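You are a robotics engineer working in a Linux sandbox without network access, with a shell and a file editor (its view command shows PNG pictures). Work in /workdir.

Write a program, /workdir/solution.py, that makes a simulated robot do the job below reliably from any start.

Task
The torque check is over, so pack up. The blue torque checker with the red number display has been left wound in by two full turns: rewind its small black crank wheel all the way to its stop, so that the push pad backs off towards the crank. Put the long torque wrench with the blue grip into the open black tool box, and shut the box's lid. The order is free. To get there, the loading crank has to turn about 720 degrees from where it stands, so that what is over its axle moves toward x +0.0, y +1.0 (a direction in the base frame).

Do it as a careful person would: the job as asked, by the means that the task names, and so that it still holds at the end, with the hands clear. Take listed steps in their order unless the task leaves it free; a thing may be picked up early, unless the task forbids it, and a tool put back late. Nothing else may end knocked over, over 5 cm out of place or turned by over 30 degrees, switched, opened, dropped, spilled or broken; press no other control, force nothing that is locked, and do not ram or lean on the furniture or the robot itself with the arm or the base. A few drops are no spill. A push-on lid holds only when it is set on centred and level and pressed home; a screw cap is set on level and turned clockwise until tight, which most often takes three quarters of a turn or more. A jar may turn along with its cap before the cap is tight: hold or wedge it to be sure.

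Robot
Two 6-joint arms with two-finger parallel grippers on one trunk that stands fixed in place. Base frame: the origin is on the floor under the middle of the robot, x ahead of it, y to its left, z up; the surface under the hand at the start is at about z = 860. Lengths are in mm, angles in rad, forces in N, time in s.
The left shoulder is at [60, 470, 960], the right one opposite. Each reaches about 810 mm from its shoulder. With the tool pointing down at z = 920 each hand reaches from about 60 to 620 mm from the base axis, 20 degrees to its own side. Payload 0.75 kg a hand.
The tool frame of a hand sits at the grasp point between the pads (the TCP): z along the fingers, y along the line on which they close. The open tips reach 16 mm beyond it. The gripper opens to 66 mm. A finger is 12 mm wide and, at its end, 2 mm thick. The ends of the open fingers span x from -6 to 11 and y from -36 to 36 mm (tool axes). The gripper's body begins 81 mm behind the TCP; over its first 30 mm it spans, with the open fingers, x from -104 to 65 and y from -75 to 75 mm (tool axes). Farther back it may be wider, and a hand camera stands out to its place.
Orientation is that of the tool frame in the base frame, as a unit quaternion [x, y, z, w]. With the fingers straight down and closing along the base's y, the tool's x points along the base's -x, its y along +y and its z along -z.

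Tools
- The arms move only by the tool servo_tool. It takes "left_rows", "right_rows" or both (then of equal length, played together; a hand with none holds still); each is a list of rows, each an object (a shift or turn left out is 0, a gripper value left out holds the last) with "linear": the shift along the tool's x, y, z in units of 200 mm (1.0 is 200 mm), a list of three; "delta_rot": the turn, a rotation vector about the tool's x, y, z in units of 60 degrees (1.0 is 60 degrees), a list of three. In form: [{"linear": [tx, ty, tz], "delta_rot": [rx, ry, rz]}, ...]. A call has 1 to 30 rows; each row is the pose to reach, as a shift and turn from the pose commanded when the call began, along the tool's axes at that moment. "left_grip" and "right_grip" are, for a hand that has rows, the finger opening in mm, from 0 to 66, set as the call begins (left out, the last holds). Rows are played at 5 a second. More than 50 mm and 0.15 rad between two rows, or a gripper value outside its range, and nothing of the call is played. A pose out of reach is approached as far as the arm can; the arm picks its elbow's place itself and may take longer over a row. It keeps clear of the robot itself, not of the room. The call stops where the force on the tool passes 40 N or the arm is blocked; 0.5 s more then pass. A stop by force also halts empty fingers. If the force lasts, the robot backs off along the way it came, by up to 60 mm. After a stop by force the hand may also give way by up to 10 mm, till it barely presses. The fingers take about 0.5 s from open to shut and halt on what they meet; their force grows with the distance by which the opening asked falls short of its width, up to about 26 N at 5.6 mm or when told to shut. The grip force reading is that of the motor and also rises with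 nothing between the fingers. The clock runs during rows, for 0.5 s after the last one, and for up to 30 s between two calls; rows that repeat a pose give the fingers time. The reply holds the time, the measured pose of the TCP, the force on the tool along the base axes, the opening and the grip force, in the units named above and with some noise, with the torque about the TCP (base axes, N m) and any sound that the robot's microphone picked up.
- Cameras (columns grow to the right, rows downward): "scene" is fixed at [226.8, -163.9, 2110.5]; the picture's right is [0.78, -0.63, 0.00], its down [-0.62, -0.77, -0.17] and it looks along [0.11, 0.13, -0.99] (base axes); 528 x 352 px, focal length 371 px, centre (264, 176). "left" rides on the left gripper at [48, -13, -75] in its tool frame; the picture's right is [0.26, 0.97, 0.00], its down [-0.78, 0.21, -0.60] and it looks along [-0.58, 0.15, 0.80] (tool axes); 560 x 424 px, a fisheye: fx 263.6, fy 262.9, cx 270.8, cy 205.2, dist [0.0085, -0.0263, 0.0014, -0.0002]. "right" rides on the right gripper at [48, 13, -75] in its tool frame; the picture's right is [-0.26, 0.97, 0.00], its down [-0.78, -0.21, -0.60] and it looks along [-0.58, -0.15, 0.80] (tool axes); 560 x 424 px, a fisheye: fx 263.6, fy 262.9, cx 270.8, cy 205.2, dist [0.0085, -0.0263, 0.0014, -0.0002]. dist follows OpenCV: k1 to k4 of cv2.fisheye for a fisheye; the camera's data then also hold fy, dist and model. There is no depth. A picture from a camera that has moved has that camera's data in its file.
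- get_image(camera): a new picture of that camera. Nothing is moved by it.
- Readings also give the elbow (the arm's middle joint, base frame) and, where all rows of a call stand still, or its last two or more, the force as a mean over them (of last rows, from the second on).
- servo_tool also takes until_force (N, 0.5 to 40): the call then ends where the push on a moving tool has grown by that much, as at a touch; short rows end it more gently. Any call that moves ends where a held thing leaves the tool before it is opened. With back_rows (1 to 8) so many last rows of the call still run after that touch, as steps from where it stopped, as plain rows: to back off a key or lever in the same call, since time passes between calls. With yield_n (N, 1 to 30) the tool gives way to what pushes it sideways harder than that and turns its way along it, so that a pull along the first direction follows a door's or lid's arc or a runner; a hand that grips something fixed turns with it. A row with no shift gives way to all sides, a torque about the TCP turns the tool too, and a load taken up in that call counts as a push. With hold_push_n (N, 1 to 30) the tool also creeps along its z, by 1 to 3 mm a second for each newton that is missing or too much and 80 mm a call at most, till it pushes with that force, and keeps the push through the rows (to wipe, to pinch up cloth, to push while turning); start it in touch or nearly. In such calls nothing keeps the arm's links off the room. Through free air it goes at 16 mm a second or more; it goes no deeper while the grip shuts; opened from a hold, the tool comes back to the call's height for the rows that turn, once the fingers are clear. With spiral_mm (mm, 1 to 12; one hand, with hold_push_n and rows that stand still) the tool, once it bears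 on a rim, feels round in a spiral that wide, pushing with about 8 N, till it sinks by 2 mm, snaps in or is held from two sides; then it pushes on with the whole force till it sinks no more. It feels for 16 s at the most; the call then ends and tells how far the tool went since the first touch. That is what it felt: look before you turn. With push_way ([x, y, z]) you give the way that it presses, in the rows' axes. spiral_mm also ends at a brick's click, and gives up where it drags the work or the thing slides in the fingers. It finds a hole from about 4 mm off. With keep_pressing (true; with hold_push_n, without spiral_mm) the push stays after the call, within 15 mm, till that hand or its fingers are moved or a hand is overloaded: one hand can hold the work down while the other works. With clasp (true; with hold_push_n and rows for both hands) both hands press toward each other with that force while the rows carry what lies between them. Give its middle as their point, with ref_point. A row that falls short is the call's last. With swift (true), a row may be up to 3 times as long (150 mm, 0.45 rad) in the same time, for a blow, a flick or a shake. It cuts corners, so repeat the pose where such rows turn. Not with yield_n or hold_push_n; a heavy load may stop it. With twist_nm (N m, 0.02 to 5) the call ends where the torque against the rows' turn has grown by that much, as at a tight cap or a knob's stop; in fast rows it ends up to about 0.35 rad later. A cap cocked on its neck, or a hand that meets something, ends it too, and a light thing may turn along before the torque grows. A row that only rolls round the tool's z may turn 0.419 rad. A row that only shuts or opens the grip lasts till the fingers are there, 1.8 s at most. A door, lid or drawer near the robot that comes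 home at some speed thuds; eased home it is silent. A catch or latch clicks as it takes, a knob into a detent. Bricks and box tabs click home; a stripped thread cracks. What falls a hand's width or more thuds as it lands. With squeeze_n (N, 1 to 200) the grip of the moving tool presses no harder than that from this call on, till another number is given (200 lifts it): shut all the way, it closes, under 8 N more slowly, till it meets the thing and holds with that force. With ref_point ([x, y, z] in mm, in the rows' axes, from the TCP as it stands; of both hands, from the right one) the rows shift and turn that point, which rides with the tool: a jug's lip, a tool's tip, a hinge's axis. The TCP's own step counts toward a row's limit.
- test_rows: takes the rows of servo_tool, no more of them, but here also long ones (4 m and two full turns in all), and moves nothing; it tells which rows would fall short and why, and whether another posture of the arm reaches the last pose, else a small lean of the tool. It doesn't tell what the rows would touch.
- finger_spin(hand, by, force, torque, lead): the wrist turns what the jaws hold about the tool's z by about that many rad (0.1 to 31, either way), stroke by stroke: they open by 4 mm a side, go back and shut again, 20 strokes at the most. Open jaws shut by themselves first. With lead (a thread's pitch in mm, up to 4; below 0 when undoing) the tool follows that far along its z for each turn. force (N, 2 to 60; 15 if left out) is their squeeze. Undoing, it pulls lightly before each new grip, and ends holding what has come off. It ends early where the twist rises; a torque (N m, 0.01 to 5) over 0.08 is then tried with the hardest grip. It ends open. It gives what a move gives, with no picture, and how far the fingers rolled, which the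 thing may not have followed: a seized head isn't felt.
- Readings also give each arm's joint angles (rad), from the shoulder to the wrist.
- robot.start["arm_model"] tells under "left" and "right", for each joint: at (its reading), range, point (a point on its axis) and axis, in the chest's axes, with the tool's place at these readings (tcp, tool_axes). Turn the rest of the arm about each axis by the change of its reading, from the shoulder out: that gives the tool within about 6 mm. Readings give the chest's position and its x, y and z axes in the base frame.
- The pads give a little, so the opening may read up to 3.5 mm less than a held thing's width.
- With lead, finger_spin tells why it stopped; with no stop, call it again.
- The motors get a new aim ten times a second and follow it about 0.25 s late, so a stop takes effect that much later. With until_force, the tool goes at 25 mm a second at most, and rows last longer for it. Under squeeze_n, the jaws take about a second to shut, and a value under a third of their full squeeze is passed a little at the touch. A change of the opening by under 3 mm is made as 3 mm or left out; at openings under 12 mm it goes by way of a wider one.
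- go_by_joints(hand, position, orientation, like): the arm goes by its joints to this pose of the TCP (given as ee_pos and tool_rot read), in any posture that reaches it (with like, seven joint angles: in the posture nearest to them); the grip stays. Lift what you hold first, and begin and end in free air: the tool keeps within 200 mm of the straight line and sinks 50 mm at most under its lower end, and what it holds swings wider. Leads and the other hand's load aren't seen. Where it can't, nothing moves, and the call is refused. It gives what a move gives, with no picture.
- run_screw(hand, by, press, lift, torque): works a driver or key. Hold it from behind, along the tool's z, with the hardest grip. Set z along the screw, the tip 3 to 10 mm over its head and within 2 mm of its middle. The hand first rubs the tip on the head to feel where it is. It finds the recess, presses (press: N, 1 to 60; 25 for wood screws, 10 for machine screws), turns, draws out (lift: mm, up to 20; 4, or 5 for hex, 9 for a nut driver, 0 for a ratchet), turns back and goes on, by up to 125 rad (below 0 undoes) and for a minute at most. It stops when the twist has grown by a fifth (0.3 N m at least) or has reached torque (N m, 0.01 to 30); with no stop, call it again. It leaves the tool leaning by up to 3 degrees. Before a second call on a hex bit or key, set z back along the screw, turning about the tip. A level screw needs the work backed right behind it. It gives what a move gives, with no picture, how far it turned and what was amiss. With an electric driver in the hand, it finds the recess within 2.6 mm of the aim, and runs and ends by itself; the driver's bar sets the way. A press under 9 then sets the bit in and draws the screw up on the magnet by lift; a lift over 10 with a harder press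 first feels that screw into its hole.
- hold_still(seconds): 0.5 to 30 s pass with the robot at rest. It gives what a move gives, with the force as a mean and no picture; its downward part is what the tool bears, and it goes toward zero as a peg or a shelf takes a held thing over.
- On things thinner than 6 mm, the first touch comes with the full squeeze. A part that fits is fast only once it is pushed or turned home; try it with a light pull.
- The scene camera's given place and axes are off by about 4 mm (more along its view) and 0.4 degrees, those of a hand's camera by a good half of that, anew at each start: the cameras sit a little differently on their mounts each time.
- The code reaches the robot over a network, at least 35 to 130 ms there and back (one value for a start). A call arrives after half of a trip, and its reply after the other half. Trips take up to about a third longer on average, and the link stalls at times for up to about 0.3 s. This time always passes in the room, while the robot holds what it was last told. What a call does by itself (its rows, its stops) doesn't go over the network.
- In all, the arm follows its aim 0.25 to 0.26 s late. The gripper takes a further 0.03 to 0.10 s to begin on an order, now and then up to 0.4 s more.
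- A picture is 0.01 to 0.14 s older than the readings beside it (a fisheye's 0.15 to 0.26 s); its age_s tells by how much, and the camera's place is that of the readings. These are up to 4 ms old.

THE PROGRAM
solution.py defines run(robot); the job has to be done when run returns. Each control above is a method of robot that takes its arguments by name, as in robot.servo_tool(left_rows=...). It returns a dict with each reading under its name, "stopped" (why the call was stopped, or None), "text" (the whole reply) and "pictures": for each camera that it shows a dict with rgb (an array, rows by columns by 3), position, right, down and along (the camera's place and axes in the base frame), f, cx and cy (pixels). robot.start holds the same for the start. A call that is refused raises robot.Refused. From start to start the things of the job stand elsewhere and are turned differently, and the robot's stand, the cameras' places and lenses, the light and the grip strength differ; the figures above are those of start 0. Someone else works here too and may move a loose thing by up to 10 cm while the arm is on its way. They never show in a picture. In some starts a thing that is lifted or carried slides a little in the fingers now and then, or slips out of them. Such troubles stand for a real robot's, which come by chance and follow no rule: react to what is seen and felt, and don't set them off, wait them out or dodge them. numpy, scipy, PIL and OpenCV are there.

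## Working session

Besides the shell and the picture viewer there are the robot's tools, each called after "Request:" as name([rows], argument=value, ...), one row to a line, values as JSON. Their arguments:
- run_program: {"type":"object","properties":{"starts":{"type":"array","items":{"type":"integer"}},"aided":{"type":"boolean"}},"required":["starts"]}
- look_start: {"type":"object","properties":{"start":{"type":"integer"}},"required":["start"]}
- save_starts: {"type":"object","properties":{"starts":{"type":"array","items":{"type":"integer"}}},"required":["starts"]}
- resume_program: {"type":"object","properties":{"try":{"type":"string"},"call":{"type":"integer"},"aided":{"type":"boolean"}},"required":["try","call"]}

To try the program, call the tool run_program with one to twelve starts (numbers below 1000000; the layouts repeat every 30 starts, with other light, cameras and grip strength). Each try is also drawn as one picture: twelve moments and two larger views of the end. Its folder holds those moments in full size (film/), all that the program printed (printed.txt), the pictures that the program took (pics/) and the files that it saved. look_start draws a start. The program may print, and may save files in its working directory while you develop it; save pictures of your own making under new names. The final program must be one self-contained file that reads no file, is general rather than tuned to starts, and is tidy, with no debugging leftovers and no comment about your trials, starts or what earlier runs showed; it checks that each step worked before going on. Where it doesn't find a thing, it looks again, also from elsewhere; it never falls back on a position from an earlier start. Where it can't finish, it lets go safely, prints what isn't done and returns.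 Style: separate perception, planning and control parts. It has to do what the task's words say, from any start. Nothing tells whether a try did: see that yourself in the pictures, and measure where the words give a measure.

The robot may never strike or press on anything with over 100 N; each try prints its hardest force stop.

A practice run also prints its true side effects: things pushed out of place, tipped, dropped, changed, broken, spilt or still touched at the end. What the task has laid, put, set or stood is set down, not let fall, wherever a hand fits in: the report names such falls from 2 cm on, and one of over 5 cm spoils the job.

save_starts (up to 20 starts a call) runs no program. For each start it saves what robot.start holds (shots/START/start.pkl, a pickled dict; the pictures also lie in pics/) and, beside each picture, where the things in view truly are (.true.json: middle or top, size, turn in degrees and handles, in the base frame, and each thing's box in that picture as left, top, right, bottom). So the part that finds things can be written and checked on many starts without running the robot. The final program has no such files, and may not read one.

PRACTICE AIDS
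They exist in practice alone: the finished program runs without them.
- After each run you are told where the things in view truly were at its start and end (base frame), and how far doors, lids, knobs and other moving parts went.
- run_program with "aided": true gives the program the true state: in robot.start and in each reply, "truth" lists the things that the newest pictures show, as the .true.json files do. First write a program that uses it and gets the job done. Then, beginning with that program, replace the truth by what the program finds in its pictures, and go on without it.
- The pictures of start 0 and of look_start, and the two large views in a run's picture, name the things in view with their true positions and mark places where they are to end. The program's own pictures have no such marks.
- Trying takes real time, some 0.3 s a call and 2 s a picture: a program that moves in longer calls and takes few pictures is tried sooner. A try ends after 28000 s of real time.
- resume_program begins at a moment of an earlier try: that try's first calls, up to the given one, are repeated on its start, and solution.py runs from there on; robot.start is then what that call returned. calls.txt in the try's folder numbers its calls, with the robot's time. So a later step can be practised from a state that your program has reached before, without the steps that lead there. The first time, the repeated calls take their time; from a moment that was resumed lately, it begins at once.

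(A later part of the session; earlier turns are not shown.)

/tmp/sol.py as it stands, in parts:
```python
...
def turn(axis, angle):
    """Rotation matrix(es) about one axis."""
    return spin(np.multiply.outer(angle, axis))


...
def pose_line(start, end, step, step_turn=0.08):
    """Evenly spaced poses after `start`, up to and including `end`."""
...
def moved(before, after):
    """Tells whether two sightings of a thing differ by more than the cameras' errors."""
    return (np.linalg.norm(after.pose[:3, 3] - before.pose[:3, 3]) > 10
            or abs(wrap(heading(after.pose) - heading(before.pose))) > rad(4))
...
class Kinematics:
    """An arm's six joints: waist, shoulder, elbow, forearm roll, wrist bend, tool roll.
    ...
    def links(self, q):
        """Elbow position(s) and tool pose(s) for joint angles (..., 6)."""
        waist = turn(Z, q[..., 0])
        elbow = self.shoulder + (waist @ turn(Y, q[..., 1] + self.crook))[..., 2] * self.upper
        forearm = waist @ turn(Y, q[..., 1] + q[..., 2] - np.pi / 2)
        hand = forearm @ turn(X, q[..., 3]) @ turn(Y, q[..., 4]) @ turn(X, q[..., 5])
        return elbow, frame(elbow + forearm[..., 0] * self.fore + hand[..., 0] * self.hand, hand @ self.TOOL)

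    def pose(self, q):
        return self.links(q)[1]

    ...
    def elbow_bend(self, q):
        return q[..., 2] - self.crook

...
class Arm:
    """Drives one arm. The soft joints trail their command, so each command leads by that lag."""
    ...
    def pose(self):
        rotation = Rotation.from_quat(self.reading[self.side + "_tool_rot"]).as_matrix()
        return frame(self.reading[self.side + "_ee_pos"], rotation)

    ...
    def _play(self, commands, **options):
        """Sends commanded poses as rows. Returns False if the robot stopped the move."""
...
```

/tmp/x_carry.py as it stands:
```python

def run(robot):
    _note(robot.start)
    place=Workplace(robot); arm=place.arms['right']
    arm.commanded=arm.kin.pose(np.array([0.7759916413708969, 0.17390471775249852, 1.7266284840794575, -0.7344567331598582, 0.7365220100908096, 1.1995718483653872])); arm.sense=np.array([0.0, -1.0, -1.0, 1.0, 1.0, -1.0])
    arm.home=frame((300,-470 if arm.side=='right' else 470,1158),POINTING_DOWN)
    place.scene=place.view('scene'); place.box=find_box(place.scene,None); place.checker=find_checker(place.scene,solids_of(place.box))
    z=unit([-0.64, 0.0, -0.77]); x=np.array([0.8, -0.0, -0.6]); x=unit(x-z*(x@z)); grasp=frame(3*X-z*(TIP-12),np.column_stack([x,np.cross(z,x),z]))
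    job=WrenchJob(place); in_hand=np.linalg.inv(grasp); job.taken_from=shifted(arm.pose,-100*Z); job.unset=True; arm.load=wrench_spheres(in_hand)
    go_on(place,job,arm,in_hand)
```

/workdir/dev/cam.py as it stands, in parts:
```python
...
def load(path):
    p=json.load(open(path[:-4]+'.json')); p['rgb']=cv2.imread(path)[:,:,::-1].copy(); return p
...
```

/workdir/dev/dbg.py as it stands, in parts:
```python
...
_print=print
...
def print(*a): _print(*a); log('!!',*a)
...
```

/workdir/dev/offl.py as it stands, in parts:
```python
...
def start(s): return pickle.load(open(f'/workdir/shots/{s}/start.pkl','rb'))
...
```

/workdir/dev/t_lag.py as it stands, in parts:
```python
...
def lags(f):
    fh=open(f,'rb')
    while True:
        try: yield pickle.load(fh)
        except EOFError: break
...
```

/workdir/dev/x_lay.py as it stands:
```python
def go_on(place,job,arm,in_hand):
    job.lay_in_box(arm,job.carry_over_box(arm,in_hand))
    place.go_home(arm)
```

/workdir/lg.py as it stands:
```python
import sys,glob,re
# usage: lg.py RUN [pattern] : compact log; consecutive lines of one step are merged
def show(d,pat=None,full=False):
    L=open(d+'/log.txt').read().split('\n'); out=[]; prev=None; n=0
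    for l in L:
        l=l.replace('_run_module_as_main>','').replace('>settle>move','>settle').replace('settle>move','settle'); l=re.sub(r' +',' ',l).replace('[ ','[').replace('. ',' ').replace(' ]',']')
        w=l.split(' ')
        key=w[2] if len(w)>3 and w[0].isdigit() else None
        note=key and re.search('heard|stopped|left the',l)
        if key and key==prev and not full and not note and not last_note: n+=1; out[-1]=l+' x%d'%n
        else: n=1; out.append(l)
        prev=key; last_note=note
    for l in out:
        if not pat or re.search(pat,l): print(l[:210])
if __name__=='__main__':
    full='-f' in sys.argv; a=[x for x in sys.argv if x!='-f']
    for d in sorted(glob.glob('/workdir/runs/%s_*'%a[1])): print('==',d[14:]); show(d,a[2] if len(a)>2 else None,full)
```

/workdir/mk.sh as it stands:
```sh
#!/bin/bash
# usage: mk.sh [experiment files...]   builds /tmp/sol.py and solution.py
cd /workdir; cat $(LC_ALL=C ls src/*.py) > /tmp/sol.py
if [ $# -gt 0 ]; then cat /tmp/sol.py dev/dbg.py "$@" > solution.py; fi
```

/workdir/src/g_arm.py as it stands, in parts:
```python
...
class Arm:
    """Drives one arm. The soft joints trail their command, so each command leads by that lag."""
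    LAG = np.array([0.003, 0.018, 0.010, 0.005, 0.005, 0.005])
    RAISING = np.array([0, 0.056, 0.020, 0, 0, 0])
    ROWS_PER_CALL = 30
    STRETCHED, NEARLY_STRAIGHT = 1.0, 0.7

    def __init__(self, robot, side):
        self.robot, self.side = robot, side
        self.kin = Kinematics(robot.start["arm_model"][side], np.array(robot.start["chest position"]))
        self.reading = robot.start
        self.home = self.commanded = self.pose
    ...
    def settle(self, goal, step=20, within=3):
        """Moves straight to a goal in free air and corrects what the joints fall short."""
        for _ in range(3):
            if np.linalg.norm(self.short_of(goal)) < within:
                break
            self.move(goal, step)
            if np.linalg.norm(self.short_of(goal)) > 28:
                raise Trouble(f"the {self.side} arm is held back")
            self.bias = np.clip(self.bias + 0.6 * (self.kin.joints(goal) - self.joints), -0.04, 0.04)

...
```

View /workdir/v/m.png

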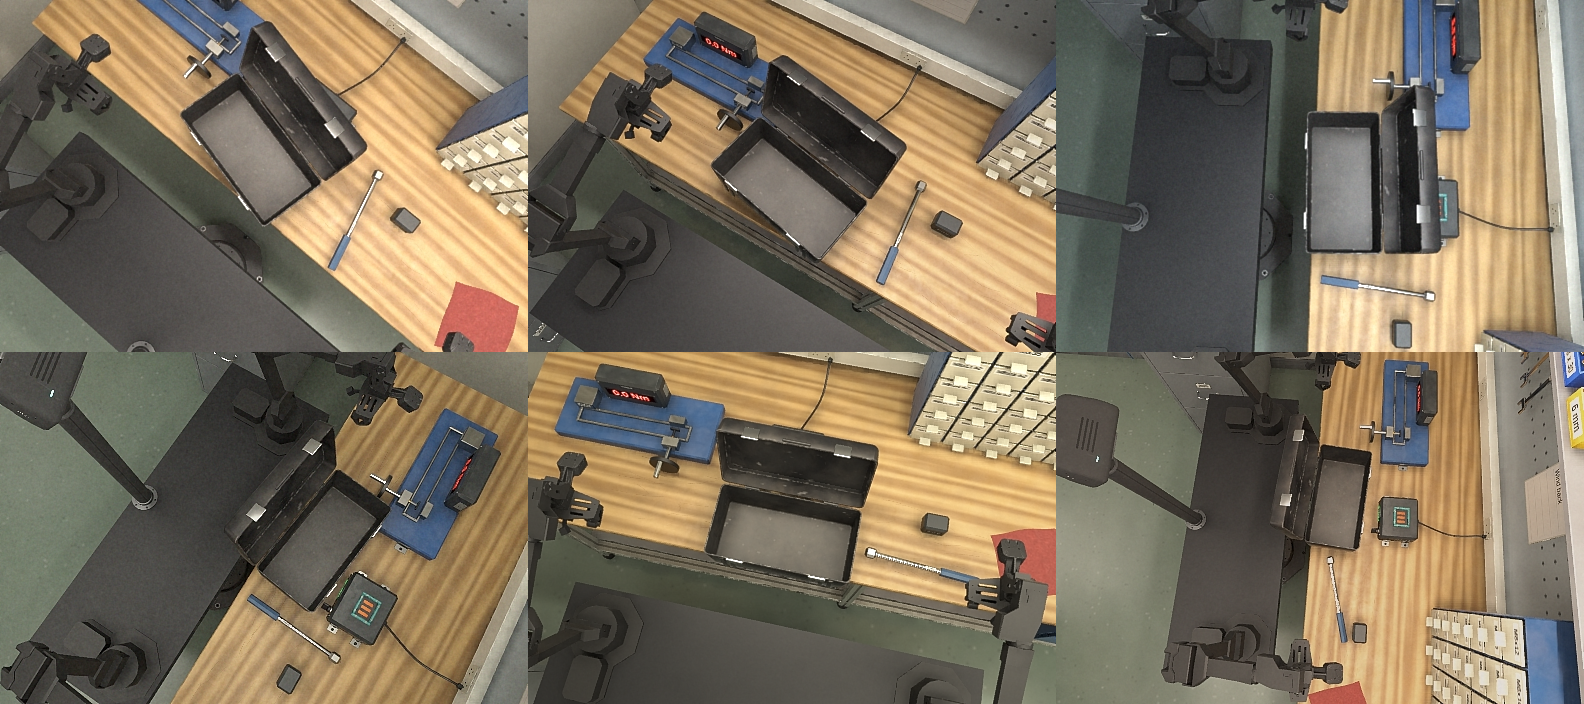

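```bash
cd /workdir; for r in 012 013 017; do python lg.py $r 'stopped|^==|tip|lay_in|!!' | cut -c1-175; done | grep -v touch_down | head -120
```

```text
== 012_start12
42 r lay_in_box 16 [417.8 4 912.2] o15.3 F [-17 -19 -6] e1.04 W[414, 23, 904] -86/2 B[414, 20] -90 L105.0
44 r lay_in_box>settle 1 [419.2 5 906.2] o15.3 F [-12 -13 -3] e1.02 W[416, 24, 898] -87/1 B[414, 20] -90 L105.0 x3
51 r lay_in_box>set_down>grip 4 [420.9 6.3 885.8] o30.4 F [-1 0 -4] e1.06 W[417, 25, 877] -86/0 B[414, 20] -90 L105.0
55 r lay_in_box>back_out 15 [417.7 22.7 1072] o30.4 F [-5 -6 -10] e0.80 W[417, 25, 877] -86/0 B[414, 20] -90 L105.0
 # plan_tipping -4 left [[667.0, 194.0, 1096.0], [494.0, 193.0, 1157.0]] z[0.2 -1 0.3]
70 l tip>reach_for>grip 4 [300.6 470.1 1157.9] o0.0 F [-1 2 -2] e1.39 W[417, 25, 877] -86/0 B[414, 20] -90 L105.0
84 l tip 22 [496.1 191.1 1150.2] o0.0 F [17 -4 -1] e1.53 W[417, 25, 877] -86/0 B[414, 20] -90 L2.2
!! All done.
== 012_start2
47 r lay_in_box 22 [405.2 97.3 911.9] o15.5 F [-18 -25 -4] e0.78 W[402, 96, 901] 87/1 B[406, 97] 85 L105.0
49 r lay_in_box>settle 1 [404.1 97.1 907.5] o15.5 F [-15 -20 -4] e0.78 W[401, 96, 897] 87/0 B[406, 97] 85 L105.0 x2
56 r lay_in_box>set_down>grip 4 [404.9 99.3 887.7] o30.4 F [6 10 -4] e0.82 W[401, 97, 877] 87/0 B[406, 97] 85 L105.0
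61 r lay_in_box>back_out 21 [407.8 93.8 1114.5] o30.4 F [1 0 -9] e0.89 W[401, 97, 877] 87/0 B[406, 97] 85 L105.0
 # plan_tipping 15 left [[158.0, 118.0, 1117.0], [352.0, 102.0, 1145.0]] z[0.5 -0 -0.9]
77 l tip>reach_for>grip 4 [300.7 469.7 1157.7] o0.0 F [-2 -1 -2] e1.39 W[401, 97, 877] 87/0 B[406, 97] 85 L105.0
94 l tip 24 [350.9 101 1140.9] o0.0 F [-8 14 -8] e0.89 W[401, 97, 877] 87/0 B[406, 97] 85 L-0.0 heard: click
!! All done.
== 012_start3
47 r lay_in_box 22 [333.1 85.3 909.8] o15.2 F [-14 -27 -7] e0.77 W[335, 68, 897] 89/15 B[329, 70] -90 L105.0
48 r lay_in_box>settle 1 [333.6 86.9 907.4] o15.2 F [-16 -27 -6] e0.76 W[335, 69, 894] 89/15 B[329, 70] -90 L105.0 x2
54 r lay_in_box>set_down>grip 4 [331 88.3 892.2] o30.1 F [12 19 1] e0.81 W[328, 71, 877] 89/0 B[329, 70] -90 L105.0
59 r lay_in_box>back_out 21 [332.2 81.3 1125.9] o30.1 F [-9 -11 -9] e0.86 W[328, 71, 877] 89/0 B[329, 70] -90 L105.0
 # plan_tipping 8 left [[572.0, 250.0, 1100.0], [400.0, 252.0, 1144.0]] z[-0.2 -1 0.3]
85 l tip>reach_for>grip 4 [300.9 469.6 1158.1] o0.0 F [2 -1 3] e1.39 W[328, 71, 877] 89/0 B[329, 70] -90 L105.0
98 l tip 22 [400.4 250.8 1140.3] o0.0 F [15 -1 -2] e1.71 W[328, 71, 877] 89/0 B[329, 70] -90 L2.3
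!! All done.
== 012_start4
27 r pick>move 9 [450 -351 986.9] o0.0 F [-2 -1 2] e1.84 W[469, -356, 873] 179/0 B[440, 9] 91 L105.0 heard: thud stopped in row 9 (right hand): the held thing left the tool; t
!! Trouble: the right arm was stopped: stopped in row 9 (right hand): the held thing left the tool; the commanded pose is now the measured one
72 r lay_in_box 22 [424.2 -4 911.5] o15.5 F [-21 -20 -7] e0.86 W[422, 11, 905] -89/14 B[440, 9] 91 L105.0
73 r lay_in_box>settle 1 [425.4 -5.8 906.8] o15.5 F [3 3 1] e0.86 W[423, 9, 900] -89/14 B[440, 9] 91 L105.0 x2
80 r lay_in_box>set_down>grip 4 [425.5 -2.7 887.2] o29.5 F [-7 -5 -2] e0.88 W[421, 12, 877] -90/0 B[441, 10] 91 L105.0
85 r lay_in_box>back_out 22 [425.9 -5.6 1110.8] o29.5 F [-2 0 -9] e0.85 W[421, 12, 877] -90/0 B[441, 10] 91 L105.0
 # plan_tipping 15 left [[200.0, 10.0, 1119.0], [382.0, 12.0, 1142.0]] z[0.7 -0.2 -0.7]
100 l tip>reach_for>grip 4 [301.1 470.4 1158] o0.0 F [1 1 0] e1.39 W[421, 12, 877] -90/0 B[441, 10] 91 L105.0
118 l tip 23 [381.2 12.9 1145.7] o0.0 F [-9 18 -9] e0.82 W[422, 12, 877] -90/0 B[441, 10] 91 L2.2
184 l wind 4 [534.6 280.5 884.8] o13.4 F [-1 0 1] e1.46 C156.2 peg[7.2 4.1 -2.1] stopped in row 4 (left hand): the force on the tool passed its limit at 40 N (the readings
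223 l wind 4 [535.9 278.1 885] o13.9 F [-1 1 2] e1.45 C162.9 peg[8.8 3.7 -0.4] stopped in row 4 (left hand): the force on the tool passed its limit at 40 N (the readings
259 l wind 4 [533.9 276.4 885] o14.1 F [-1 0 2] e1.45 C166.4 peg[7.1 3.9 0.9] stopped in row 4 (left hand): the force on the tool passed its limit at 40 N (the readings
296 l wind 4 [537 275.2 885] o14.3 F [-2 1 2] e1.45 C168.9 peg[10.1 4.1 0.2] stopped in row 4 (left hand): the force on the tool passed its limit at 40 N (the readings
334 l wind 4 [533.6 277.1 885.3] o14.3 F [3 1 2] e1.46 C164.6 peg[6.8 4.3 1] stopped in row 4 (left hand): the force on the tool passed its limit at 40 N (the readings
!! Not done: the crank is not wound back to its stop
== 012_start5
37 r carry_over_box>travel>travel 45 [476 121.2 1058.4] o15.4 F [12 15 3] e0.45 W[486, 130, 1067] -106/22 B[464, 134] -103 L105.0 stopped in row 15 (right hand): the force on 
40 r travel>settle 1 [476.7 124.8 1068.8] o15.4 F [-10 -12 -6] e0.44 W[487, 133, 1078] -105/25 B[464, 134] -103 L105.0 stopped in row 1 (right hand): the force on the tool pas
44 r lay_in_box 18 [476.5 124 1067.7] o15.4 F [-19 -22 -12] e0.45 W[486, 132, 1077] -105/24 B[464, 134] -103 L105.0 stopped in row 2 (right hand): the force on the tool passed
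45 r lay_in_box 17 [476.6 124 1040.2] o15.4 F [-20 -23 -11] e0.54 W[487, 132, 1049] -106/23 B[464, 134] -103 L105.0 stopped in row 3 (right hand): the force on the tool passed
47 r lay_in_box 17 [476.6 124.9 1036.9] o15.4 F [-10 -12 -6] e0.56 W[487, 133, 1046] -106/24 B[464, 134] -103 L105.0 stopped in row 3 (right hand): the force on the tool passe
48 r lay_in_box 15 [475.6 123.6 1015] o15.4 F [-18 -22 -10] e0.64 W[487, 131, 1024] -106/23 B[464, 134] -103 L105.0 stopped in row 3 (right hand): the force on the tool passed
49 r lay_in_box 15 [476.6 124.8 1015.3] o15.4 F [-7 -8 -4] e0.64 W[489, 132, 1024] -106/24 B[464, 134] -103 L105.0 stopped in row 4 (right hand): the force on the tool passed 
50 r lay_in_box 13 [475.4 123 998.8] o15.4 F [-19 -20 -6] e0.70 W[488, 130, 1008] -106/24 B[464, 134] -103 L105.0 stopped in row 3 (right hand): the force on the tool passed i
51 r lay_in_box 12 [473.6 120.1 985.3] o15.4 F [-1 -1 0] e0.74 W[487, 127, 994] -106/23 B[464, 134] -103 L105.0 stopped in row 3 (right hand): the force on the tool passed its
54 r lay_in_box 10 [472.3 116.3 926.6] o15.4 F [2 4 0] e0.43 W[480, 127, 929] -105/7 B[464, 134] -103 L105.0 stopped in row 10 (right hand): the force on the tool passed its l
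55 r lay_in_box 1 [472 116.6 926.4] o15.4 F [-5 -5 0] e0.44 W[480, 127, 929] -105/7 B[464, 134] -103 L105.0
58 r lay_in_box>settle 1 [470.1 116.6 906.4] o15.4 F [-20 -28 -4] e0.42 W[478, 127, 908] -104/6 B[464, 134] -103 L105.0 x3
67 r lay_in_box>set_down>grip 4 [473.4 117.5 877.3] o30.2 F [15 19 0] e0.50 W[482, 127, 877] -105/0 B[464, 134] -103 L105.0
68 r lay_in_box>back_out 18 [473.4 114.6 890.3] o30.2 F [-20 -28 -1] e0.54 W[482, 127, 877] -105/0 B[464, 134] -103 L105.0 stopped in row 3 (right hand): the force on the tool
72 r lay_in_box>back_out 17 [473.7 124.8 1079] o30.2 F [-18 -21 -9] e0.45 W[482, 127, 877] -105/0 B[464, 134] -103 L105.0
 # plan_tipping 3 right [[673.0, -91.0, 1092.0], [501.0, -49.0, 1160.0]] z[0.5 0.8 0.3]
95 r tip>reach_for>grip 4 [297.8 -473.1 1156.2] o0.0 F [10 1 7] e1.41 W[482, 127, 877] -105/0 B[464, 134] -103 L105.0
108 r tip 23 [501.6 -47.3 1154.9] o0.0 F [17 12 -2] e1.45 W[482, 127, 877] -105/0 B[464, 134] -103 L2.3
!! Not done: the crank is not wound back to its stop
== 012_start9
!! Trouble: the fingers missed the wrench's shaft
!! Trouble: no hand has the room and reach to move the wrench
!! Trouble: no hand has the room and reach to move the wrench
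!! Trouble: no hand has the room and reach to move the wrench
!! Trouble: no hand has the room and reach to move the wrench
!! Not done: the wrench is not laid in the box; the lid of the box is not shut and latched; the crank is not wound back to its stop
== 013_start4
48 r transfer>lay_in_box 22 [426.8 -5.3 913.5] o15.3 F [-21 -18 -6] e0.86 W[424, 8, 905] -89/25 B[440, 9] 91 L105.0
50 r lay_in_box>settle 1 [424.8 -4.7 903.7] o15.3 F [-10 -9 -3] e0.86 W[422, 9, 895] -89/26 B[440, 9] 91 L105.0 x3
57 r lay_in_box>set_down>grip 4 [426.7 -2.8 889.1] o30.2 F [7 7 -1] e0.90 W[417, 10, 877] -89/0 B[440, 9] 91 L105.0
62 r transfer>lay_in_box>back_out 21 [427.3 -6 1110.7] o30.2 F [-1 0 -9] e0.86 W[417, 10, 877] -89/0 B[440, 9] 91 L105.0
 # plan_tipping 15 left [[199.0, 10.0, 1119.0], [381.0, 12.0, 1142.0]] z[0.7 -0.2 -0.7]
78 l tip>reach_for>grip 4 [301 469.8 1157.7] o0.0 F [3 0 2] e1.39 W[417, 10, 877] -89/0 B[440, 9] 91 L105.0
96 l tip 23 [382.2 10.2 1136] o0.0 F [-9 17 -9] e0.81 W[417, 10, 877] -89/0 B[440, 9] 91 L2.2
336 l wind 4 [536.5 271.1 907.8] o0.0 F [0 0 0] e1.43 C560.9 peg[14.6 5.6 26.6] stopped in row 4 (left hand): the held thing left the tool; the commanded pose is now the 
!! Trouble: the peg slipped out of the fingers
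418 l wind 4 [530.6 295.5 968.9] o0.0 F [-4 0 -2] e1.39 C720.0 peg[9 -7.2 29.8] stopped in row 4 (left hand): the held thing left the tool; the commanded pose is now the 
!! Trouble: the peg slipped out of the fingers
!! All done.
== 013_start5
!! Trouble: the wrench is not where it was
431 r carry_over_box>travel>travel 48 [474.1 122.5 1071.1] o15.4 F [7 9 2] e0.45 W[483, 128, 1080] -104/27 B[464, 134] -103 L105.0 stopped in row 18 (right hand): the force on
435 r transfer>lay_in_box 18 [475.2 123.9 1060.9] o15.4 F [-21 -25 -13] e0.50 W[484, 129, 1070] -105/28 B[464, 134] -103 L105.0 stopped in row 3 (right hand): the force on the
436 r transfer>lay_in_box 17 [475.9 124.2 1041.8] o15.4 F [-22 -26 -11] e0.57 W[486, 129, 1051] -105/28 B[464, 134] -103 L105.0 stopped in row 4 (right hand): the force on the
440 r transfer>lay_in_box 15 [473.8 113.5 909.7] o15.4 F [9 14 2] e0.42 W[480, 122, 913] -104/13 B[464, 134] -103 L105.0 stopped in row 15 (right hand): the force on the tool 
441 r transfer>lay_in_box 1 [473.7 112.7 907.2] o15.4 F [11 13 1] e0.43 W[481, 121, 910] -104/13 B[464, 134] -103 L105.0
442 r lay_in_box>settle 1 [474 111.9 904] o15.4 F [2 2 0] e0.43 W[481, 120, 907] -104/13 B[464, 134] -103 L105.0 stopped in row 1 (right hand): the force on the tool passed it
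443 r lay_in_box>settle 1 [473.7 112.6 904.2] o15.4 F [16 20 0] e0.43 W[481, 121, 907] -104/13 B[464, 134] -103 L105.0
452 r lay_in_box>set_down>grip 4 [472.8 116.8 880] o30.4 F [-10 -13 -3] e0.48 W[483, 123, 877] -105/0 B[464, 134] -103 L105.0
453 r transfer>lay_in_box>back_out 18 [473.4 113.6 896.5] o30.4 F [-21 -28 -1] e0.53 W[483, 123, 877] -105/0 B[464, 134] -103 L105.0 stopped in row 3 (right hand): the force o
457 r transfer>lay_in_box>back_out 17 [473.1 124.4 1090.1] o30.4 F [-22 -27 -10] e0.44 W[483, 123, 877] -105/0 B[464, 134] -103 L105.0
 # plan_tipping 4 right [[673.0, -91.0, 1092.0], [501.0, -49.0, 1160.0]] z[0.5 0.8 0.3]
471 r tip>reach_for>grip 4 [294.1 -473.3 1156.9] o0.0 F [10 1 6] e1.42 W[483, 123, 877] -105/0 B[464, 134] -103 L105.0
484 r tip 24 [501.5 -48.4 1158.3] o0.0 F [17 12 -2] e1.45 W[483, 123, 877] -105/0 B[464, 134] -103 L17.9
718 l wind 4 [523.3 403 903.6] o0.0 F [4 1 1] e1.48 C223.3 peg[-1.1 0.6 15.7] stopped in row 4 (left hand): the held thing left the tool; the commanded pose is now the 
!! Trouble: the peg slipped out of the fingers
759 l wind>grip 4 [525.7 420.3 963.2] o0.0 F [4 0 1] e1.39 C348.2 peg[1.6 0.8 15.9] stopped in row 4 (left hand): the held thing left the tool; the commanded pose is now the 
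!! Trouble: the peg slipped out of the fingers
795 l wind 4 [524.6 456.6 918.1] o0.0 F [1 0 0] e1.44 C470.8 peg[0.4 4.4 15.1] stopped in row 4 (left hand): the held thing left the tool; the commanded pose is now the 
!! Trouble: the peg slipped out of the fingers
!! Not done: the crank is not wound back to its stop
== 013_start6
!! Trouble: the wrench is not where it was
68 r carry_over_box>travel>travel 2 [402 132.3 1059.8] o15.5 F [-14 -17 -9] e0.70 W[398, 158, 1059] -101/14 B[404, 151] -101 L105.0 stopped in row 2 (right hand): the force on
69 r carry_over_box>travel>travel 2 [402.4 134.7 1062.8] o15.5 F [1 2 0] e0.69 W[399, 161, 1062] -102/15 B[404, 151] -101 L105.0 stopped in row 2 (right hand): the force on th
71 r travel>settle 2 [400.7 133.2 1059.5] o15.5 F [-1 2 -1] e0.70 W[397, 159, 1059] -101/14 B[404, 151] -101 L105.0 stopped in row 2 (right hand): the force on the tool passed
73 r travel>settle 1 [400.2 133.7 1062.5] o15.5 F [-14 -16 -7] e0.69 W[397, 160, 1061] -102/14 B[404, 151] -101 L105.0 stopped in row 1 (right hand): the force on the tool pas
75 r put_back>travel>travel 50 [398.9 132.3 1057] o15.5 F [-7 -10 -4] e0.70 W[396, 158, 1055] -103/12 B[404, 151] -101 L105.0 stopped in row 2 (right hand): the force on the t
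76 r put_back>travel>travel 49 [382.7 132.2 1035.6] o15.5 F [-4 -7 -4] e0.72 W[381, 158, 1033] -106/6 B[404, 151] -101 L105.0 stopped in row 3 (right hand): the force on the t
78 r put_back>travel>travel 49 [376.9 131.4 1027.9] o15.5 F [-8 -12 -5] e0.74 W[375, 157, 1025] -107/4 B[404, 151] -101 L105.0 stopped in row 3 (right hand): the force on the 
79 r put_back>travel>travel 48 [360.4 128.6 1011.6] o15.5 F [-8 -11 -5] e0.75 W[360, 154, 1008] -112/3 B[404, 151] -101 L105.0 stopped in row 5 (right hand): the force on the 
80 r put_back>travel>travel 47 [358.6 128 1008.7] o15.5 F [3 6 2] e0.75 W[358, 153, 1005] -113/4 B[404, 151] -101 L105.0 stopped in row 4 (right hand): the force on the tool p
82 r put_back>travel>travel 46 [354.1 122.6 998.3] o15.5 F [-4 -7 -3] e0.77 W[355, 148, 993] -115/6 B[404, 151] -101 L105.0 stopped in row 3 (right hand): the force on the too
83 r put_back>travel>travel 46 [351.7 120.4 991.2] o15.5 F [2 4 1] e0.78 W[353, 145, 986] -117/7 B[404, 151] -101 L105.0 stopped in row 3 (right hand): the force on the tool p
84 r put_back>travel>travel 45 [344.2 115.2 983.9] o15.5 F [3 5 2] e0.79 W[346, 139, 978] -122/9 B[404, 151] -101 L105.0 stopped in row 4 (right hand): the force on the tool p
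85 r put_back>travel>travel 44 [344.3 111.5 980.6] o15.5 F [0 0 0] e0.80 W[347, 135, 975] -124/10 B[404, 151] -101 L105.0 stopped in row 3 (right hand): the force on the tool 
```

```bash
cd /workdir; cat > /tmp/an.py <<'E'
import re,pickle,glob,numpy as np
exec(open('/tmp/sol.py').read())
np.set_printoptions(precision=3,suppress=True,linewidth=200)
rows=[]
for d in glob.glob('runs/0[12]*/lags.pkl'):
    st=int(d.split('start')[1].split('/')[0]); f=open(d,'rb'); R=[]
    try:
        while 1: R.append(pickle.load(f))
    except EOFError: pass
    s=pickle.load(open('shots/0/start.pkl','rb'))
    for r in R:
        if len(r)<11 or not r[2]: continue
        n=' '.join(r[1])
        if any(k in n for k in('touch_down','drive','press','relax','regrip','tip','stroke')): continue
        kin=Kinematics(s['arm_model'][r[0]],np.array(s['chest position']))
        loaded=12<r[8]<19.5; moved=r[6]-r[3]; w=r[9][:3,3]-kin.shoulder
        way=np.vstack([r[3],r[4]]); last=way[-1]-way[max(len(way)-3,0)]
        rows.append((loaded,np.hypot(*w[:2]),kin.elbow_bend(r[6]),*last[1:3],*(r[5]-r[6])[1:3],*moved[1:3],st))
rows=np.array(rows,float)
for loaded in (0,1):
  for lo,hi in ((200,400),(400,500),(500,600),(600,800)):
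    for j,name in ((0,'sh'),(1,'el')):
      out=''
      for sg in (-1,1):
        m=(rows[:,0]==loaded)&(rows[:,1]>=lo)&(rows[:,1]<hi)&(rows[:,3+j]*sg>0.015)&(rows[:,7+j]*sg>0.03)
        if m.sum(): out+='  %+d n%3d %s'%(sg,m.sum(),np.percentile(rows[m,5+j],[10,50,90]))
      print(loaded,lo,hi,name,out)
E
python /tmp/an.py
```

```text
0 200 400 sh   -1 n133 [-0.021 -0.015 -0.007]  +1 n 45 [0.003 0.008 0.016]
0 200 400 el   -1 n 66 [-0.018 -0.011 -0.005]  +1 n 71 [0.002 0.006 0.013]
0 400 500 sh   -1 n126 [-0.038 -0.03  -0.024]  +1 n184 [0.002 0.006 0.011]
0 400 500 el   -1 n 80 [-0.014 -0.01   0.002]  +1 n232 [0.003 0.009 0.016]
0 500 600 sh   -1 n 18 [-0.039 -0.033 -0.014]  +1 n 48 [-0.001  0.006  0.02 ]
0 500 600 el   -1 n 27 [-0.019 -0.01  -0.004]  +1 n 22 [-0.002  0.005  0.011]
0 600 800 sh   +1 n  2 [-0.005 -0.002  0.001]
0 600 800 el   -1 n  4 [-0.023 -0.008  0.002]  +1 n  1 [0.008 0.008 0.008]
1 200 400 sh   -1 n  7 [-0.042 -0.035 -0.029]  +1 n  6 [0.003 0.007 0.008]
1 200 400 el   -1 n  7 [-0.019 -0.014 -0.009]  +1 n  6 [0.005 0.007 0.009]
1 400 500 sh   -1 n 37 [-0.047 -0.043 -0.036]  +1 n 38 [-0.004 -0.001  0.002]
1 400 500 el   -1 n 42 [-0.018 -0.013 -0.009]  +1 n 40 [0.003 0.007 0.012]
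1 500 600 sh   -1 n 13 [-0.05  -0.045 -0.029]  +1 n 15 [-0.006 -0.001  0.01 ]
1 500 600 el   -1 n 16 [-0.026 -0.013 -0.01 ]  +1 n 10 [-0.001  0.004  0.008]
1 600 800 sh   -1 n  1 [-0.066 -0.066 -0.066]  +1 n 14 [-0.014 -0.004  0.006]
1 600 800 el   -1 n 16 [-0.023 -0.012 -0.005]
```

```bash
cd /workdir; python - <<'E'
p='src/g_arm.py'; s=open(p).read()
s=s.replace("np.array([0, 0.056, 0.020, 0, 0, 0])","np.array([0, 0.060, 0.035, 0, 0, 0])")
s=s.replace('''            self.bias = np.clip(self.bias + 0.6''','''            if self.kin.elbow_bend(self.joints) < self.STRETCHED:
                break
            self.bias = np.clip(self.bias + 0.6''')
open(p,'w').write(s)
E
./mk.sh /tmp/x_carry.py dev/x_lay.py
```

```text
(no output)
```

Request:
resume_program(try="020_start6", call=99, aided=true)

```text
start 6: the program crashed; ended at 205 s after 11 calls; force stops 4, the hardest at 40 N; side effects: wrench is still touched; wrench does not stay where it was left; picture: runs/024_start6/film.png
truly, at the start (base frame, mm): loading crank middle [508.0, 420.0, 919.0], turned to 720.0 degrees (shut 0.0, open 1080.0); torque wrench middle [480.0, -184.0, 873.0], turned -176.0 degrees; tool box middle [404.0, 151.0, 921.0], turned -101.0 degrees; tool box lid middle [575.0, 118.0, 1077.0], turned to 105.0 degrees (shut 0.0, open 105.0); torque checker push pad middle [624.0, 420.0, 919.0], slid to -0.0 (shut 0.0, open 26.0); red rag middle [453.0, -701.0, 861.0], its own corners [[324.0, -638.0, 861.0], [386.0, -825.0, 862.0], [575.0, -763.0, 861.0], [513.0, -576.0, 861.0]], 100% lying open; tool battery middle [550.0, -281.0, 892.0], turned -90.0 degrees
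truly, at the end (base frame, mm): loading crank middle [508.0, 420.0, 919.0], turned to 720.0 degrees (shut 0.0, open 1080.0); torque wrench middle [393.0, 161.0, 1077.0], turned -100.0 degrees; tool box middle [404.0, 151.0, 921.0], turned -101.0 degrees; tool box lid middle [575.0, 118.0, 1077.0], turned to 105.0 degrees (shut 0.0, open 105.0); torque checker push pad middle [624.0, 420.0, 919.0], slid to -0.0 (shut 0.0, open 26.0)
truly, parts that move: loading crank turns from 0 (shut) to 1080 (open) degrees: 720 at the start, 720 to 720 on the way, 720 at the end; tool box lid turns from 0 (shut) to 105 (open) degrees: 105 at the start, 105 to 105 on the way, 105 at the end; torque checker push pad slides from 0 (shut) to 26 (open) mm: -0 at the start, -0 to -0 on the way, -0 at the end; battery charger power switch turns from 0 (shut) to 90 (open) degrees: 0 at the start, 0 to 0 on the way, 0 at the end; thirty millimetre black bolt drawer slides from 0 (shut) to 126 (open) mm: 0 at the start, 0 to 0 on the way, 0 at the end; twelve millimetre black bolt drawer slides from 0 (shut) to 126 (open) mm: 0 at the start, 0 to 0 on the way, 0 at the end; twelve millimetre brass bolt drawer slides from 0 (shut) to 126 (open) mm: 0 at the start, 0 to 0 on the way, 0 at the end; thirty millimetre stainless bolt drawer slides from 0 (shut) to 126 (open) mm: 0 at the start, 0 to 0 on the way, 0 at the end
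Traceback (most recent call last):
  File "solution.py", line 1783, in run
    go_on(place,job,arm,in_hand)
    ~~~~~^^^^^^^^^^^^^^^^^^^^^^^
  File "solution.py", line 1785, in go_on
    job.lay_in_box(arm,job.carry_over_box(arm,in_hand))
                       ~~~~~~~~~~~~~~~~~~^^^^^^^^^^^^^
  File "solution.py", line 1518, in carry_over_box
    place.travel(arm, path[0])
    ~~~~~~~~~~~~^^^^^^^^^^^^^^
  File "solution.py", line 1358, in travel
    arm.travel(goal, self.obstacles(self.box, self.checker, self.wrench)[arm.side])
    ~~~~~~~~~~^^^^^^^^^^^^^^^^^^^^^^^^^^^^^^^^^^^^^^^^^^^^^^^^^^^^^^^^^^^^^^^^^^^^^
  File "solution.py", line 1247, in travel
    self.follow(self.kin.pose(plan_route(self.kin, self.joints, self.kin.joints(goal), hand, solids)))
    ~~~~~~~~~~~^^^^^^^^^^^^^^^^^^^^^^^^^^^^^^^^^^^^^^^^^^^^^^^^^^^^^^^^^^^^^^^^^^^^^^^^^^^^^^^^^^^^^^^
  File "solution.py", line 1217, in follow
    raise Trouble(f"the {self.side} arm was stopped: {self.reading['stopped']}")
<run_path>.Trouble: the right arm was stopped: stopped in row 8 (right hand): the force on the tool passed its limit at 40 N (the readings are from after the stop); the commanded pose is now the measured one
```

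```bash
cd /workdir; python lg.py 024 -f | sed 's/ B\[.*L105.0//' | cut -c1-150
```

```text
== 024_start6
 # find_box [401.4 150.6 860] -100.3 lid 105 w103 q0.55 w82 q0.32 
 # find_checker [517.8 416.5 915] 0.0 w208 q0.55 
192 r carry_over_box>travel>travel 120 [400.9 144.3 1068.9] o15.5 F [2 3 2] e0.56 W[395, 160, 1065] -102/16 p16
194 r travel>settle 3 [402.8 144.2 1071.3] o15.5 F [8 12 -4] e0.55 W[397, 161, 1068] -102/17 p16
 # find_box [402.9 150.1 860] -100.0 lid 105 w94 q0.55 w82 q0.31 
 # held_wrench_slide -6.022196559493544 w55 q0.68 [-6.02 -10.34 0 0 0]
199 r carry_over_box>travel>travel 13 [399.3 144.4 1076.8] o15.5 F [2 2 0] e0.54 W[394, 161, 1073] -100/17 p17 stopped in row 7 (right hand): the forc
201 r carry_over_box>travel>travel 15 [399.4 144.6 1078.7] o15.5 F [1 3 0] e0.54 W[394, 161, 1075] -101/18 p17 stopped in row 8 (right hand): the forc
203 r carry_over_box>travel>travel 17 [399.2 144.9 1079.8] o15.5 F [0 2 0] e0.54 W[394, 161, 1077] -100/18 p17 stopped in row 8 (right hand): the forc
205 r carry_over_box>travel>travel 16 [398.3 144.6 1080.7] o15.5 F [1 1 0] e0.54 W[393, 161, 1077] -100/18 p17 stopped in row 8 (right hand): the forc
```

```bash
cd /workdir; cat > dev/x_fr2.py <<'E'
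def run(robot):
    arm=Arm(robot,'right'); kin=arm.kin; q0=arm.joints; j0=np.array(robot.start['right_joint angles'])
    def taus():
        q=arm.joints; el,T=kin.links(q); R=arm.reading; w=T[:3,3]-T[:3,2]*kin.hand
        F=np.array(R['right_force']); ax=turn(Z,q[0])@Y
        return [ax@(np.cross(w-p,F)/1000) for p in (kin.shoulder,el)]
    def go(s,e,n=2):
        c=q0+np.array([0,s,e,0,-s-e,0]); P=kin.pose(c)
        ok=arm._play(list(pose_line(arm.commanded,P,10))+[P]*n); d=np.array(arm.reading['right_joint angles'])-j0; t=taus()
        _print('cmd %.3f %.3f meas %.3f %.3f err %.3f %.3f tau %.1f %.1f F %.0f'%(s,e,d[1],d[3],s-d[1],e-d[3],t[0],t[1],np.linalg.norm(arm.reading['right_force'])),'' if ok else arm.reading['stopped'][:20])
        if not ok: raise SystemExit
    try:
        for s,e in ((-.015,-.008),(-.03,-.016),(-.045,-.025),(-.06,-.025),(-.075,-.025),(-.09,-.025),(-.105,-.025),(-.12,-.025),(-.135,-.025)): go(s,e)
        for k in (1,2,3,4): go(-.135+.015*k,-.025+.00875*k)
        for e in (.025,.04,.055): go(-.075,e)
        for s in (-.06,-.045,-.03,-.015,0): go(s,.055)
        for e in (.04,.025,.01,-.005): go(0,e)
    except SystemExit: pass
E
./mk.sh dev/x_fr2.py
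```

```text
(no output)
```

Request:
resume_program(try="020_start6", call=108)

```text
start 6: the program ran to its end; ended at 192 s after 5 calls; force stops 2, the hardest at 40 N; side effects: wrench is still touched; wrench does not stay where it was left; picture: runs/025_start6/film.png
truly, at the start (base frame, mm): loading crank middle [508.0, 420.0, 919.0], turned to 720.0 degrees (shut 0.0, open 1080.0); torque wrench middle [480.0, -184.0, 873.0], turned -176.0 degrees; tool box middle [404.0, 151.0, 921.0], turned -101.0 degrees; tool box lid middle [575.0, 118.0, 1077.0], turned to 105.0 degrees (shut 0.0, open 105.0); torque checker push pad middle [624.0, 420.0, 919.0], slid to -0.0 (shut 0.0, open 26.0); red rag middle [453.0, -701.0, 861.0], its own corners [[324.0, -638.0, 861.0], [386.0, -825.0, 862.0], [575.0, -763.0, 861.0], [513.0, -576.0, 861.0]], 100% lying open; tool battery middle [550.0, -281.0, 892.0], turned -90.0 degrees
truly, at the end (base frame, mm): loading crank middle [508.0, 420.0, 919.0], turned to 720.0 degrees (shut 0.0, open 1080.0); torque wrench middle [384.0, 156.0, 1071.0], turned -99.0 degrees; tool box middle [404.0, 151.0, 921.0], turned -101.0 degrees; tool box lid middle [575.0, 118.0, 1077.0], turned to 105.0 degrees (shut 0.0, open 105.0); torque checker push pad middle [624.0, 420.0, 919.0], slid to -0.0 (shut 0.0, open 26.0)
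truly, parts that move: loading crank turns from 0 (shut) to 1080 (open) degrees: 720 at the start, 720 to 720 on the way, 720 at the end; tool box lid turns from 0 (shut) to 105 (open) degrees: 105 at the start, 105 to 105 on the way, 105 at the end; torque checker push pad slides from 0 (shut) to 26 (open) mm: -0 at the start, -0 to -0 on the way, -0 at the end
cmd -0.015 -0.008 meas 0.002 0.000 err -0.017 -0.008 tau 3.5 2.8 F 15 
cmd -0.030 -0.016 meas 0.000 0.000 err -0.030 -0.016 tau 6.1 1.8 F 18 
cmd -0.045 -0.025 meas 0.000 -0.012 err -0.045 -0.013 tau 7.4 4.0 F 13 
cmd -0.060 -0.025 meas -0.002 -0.019 err -0.058 -0.006 tau 9.1 3.8 F 18 
cmd -0.075 -0.025 meas -0.002 -0.017 err -0.073 -0.008 tau 0.1 -0.2 F 3 stopped in row 3 (ri
```

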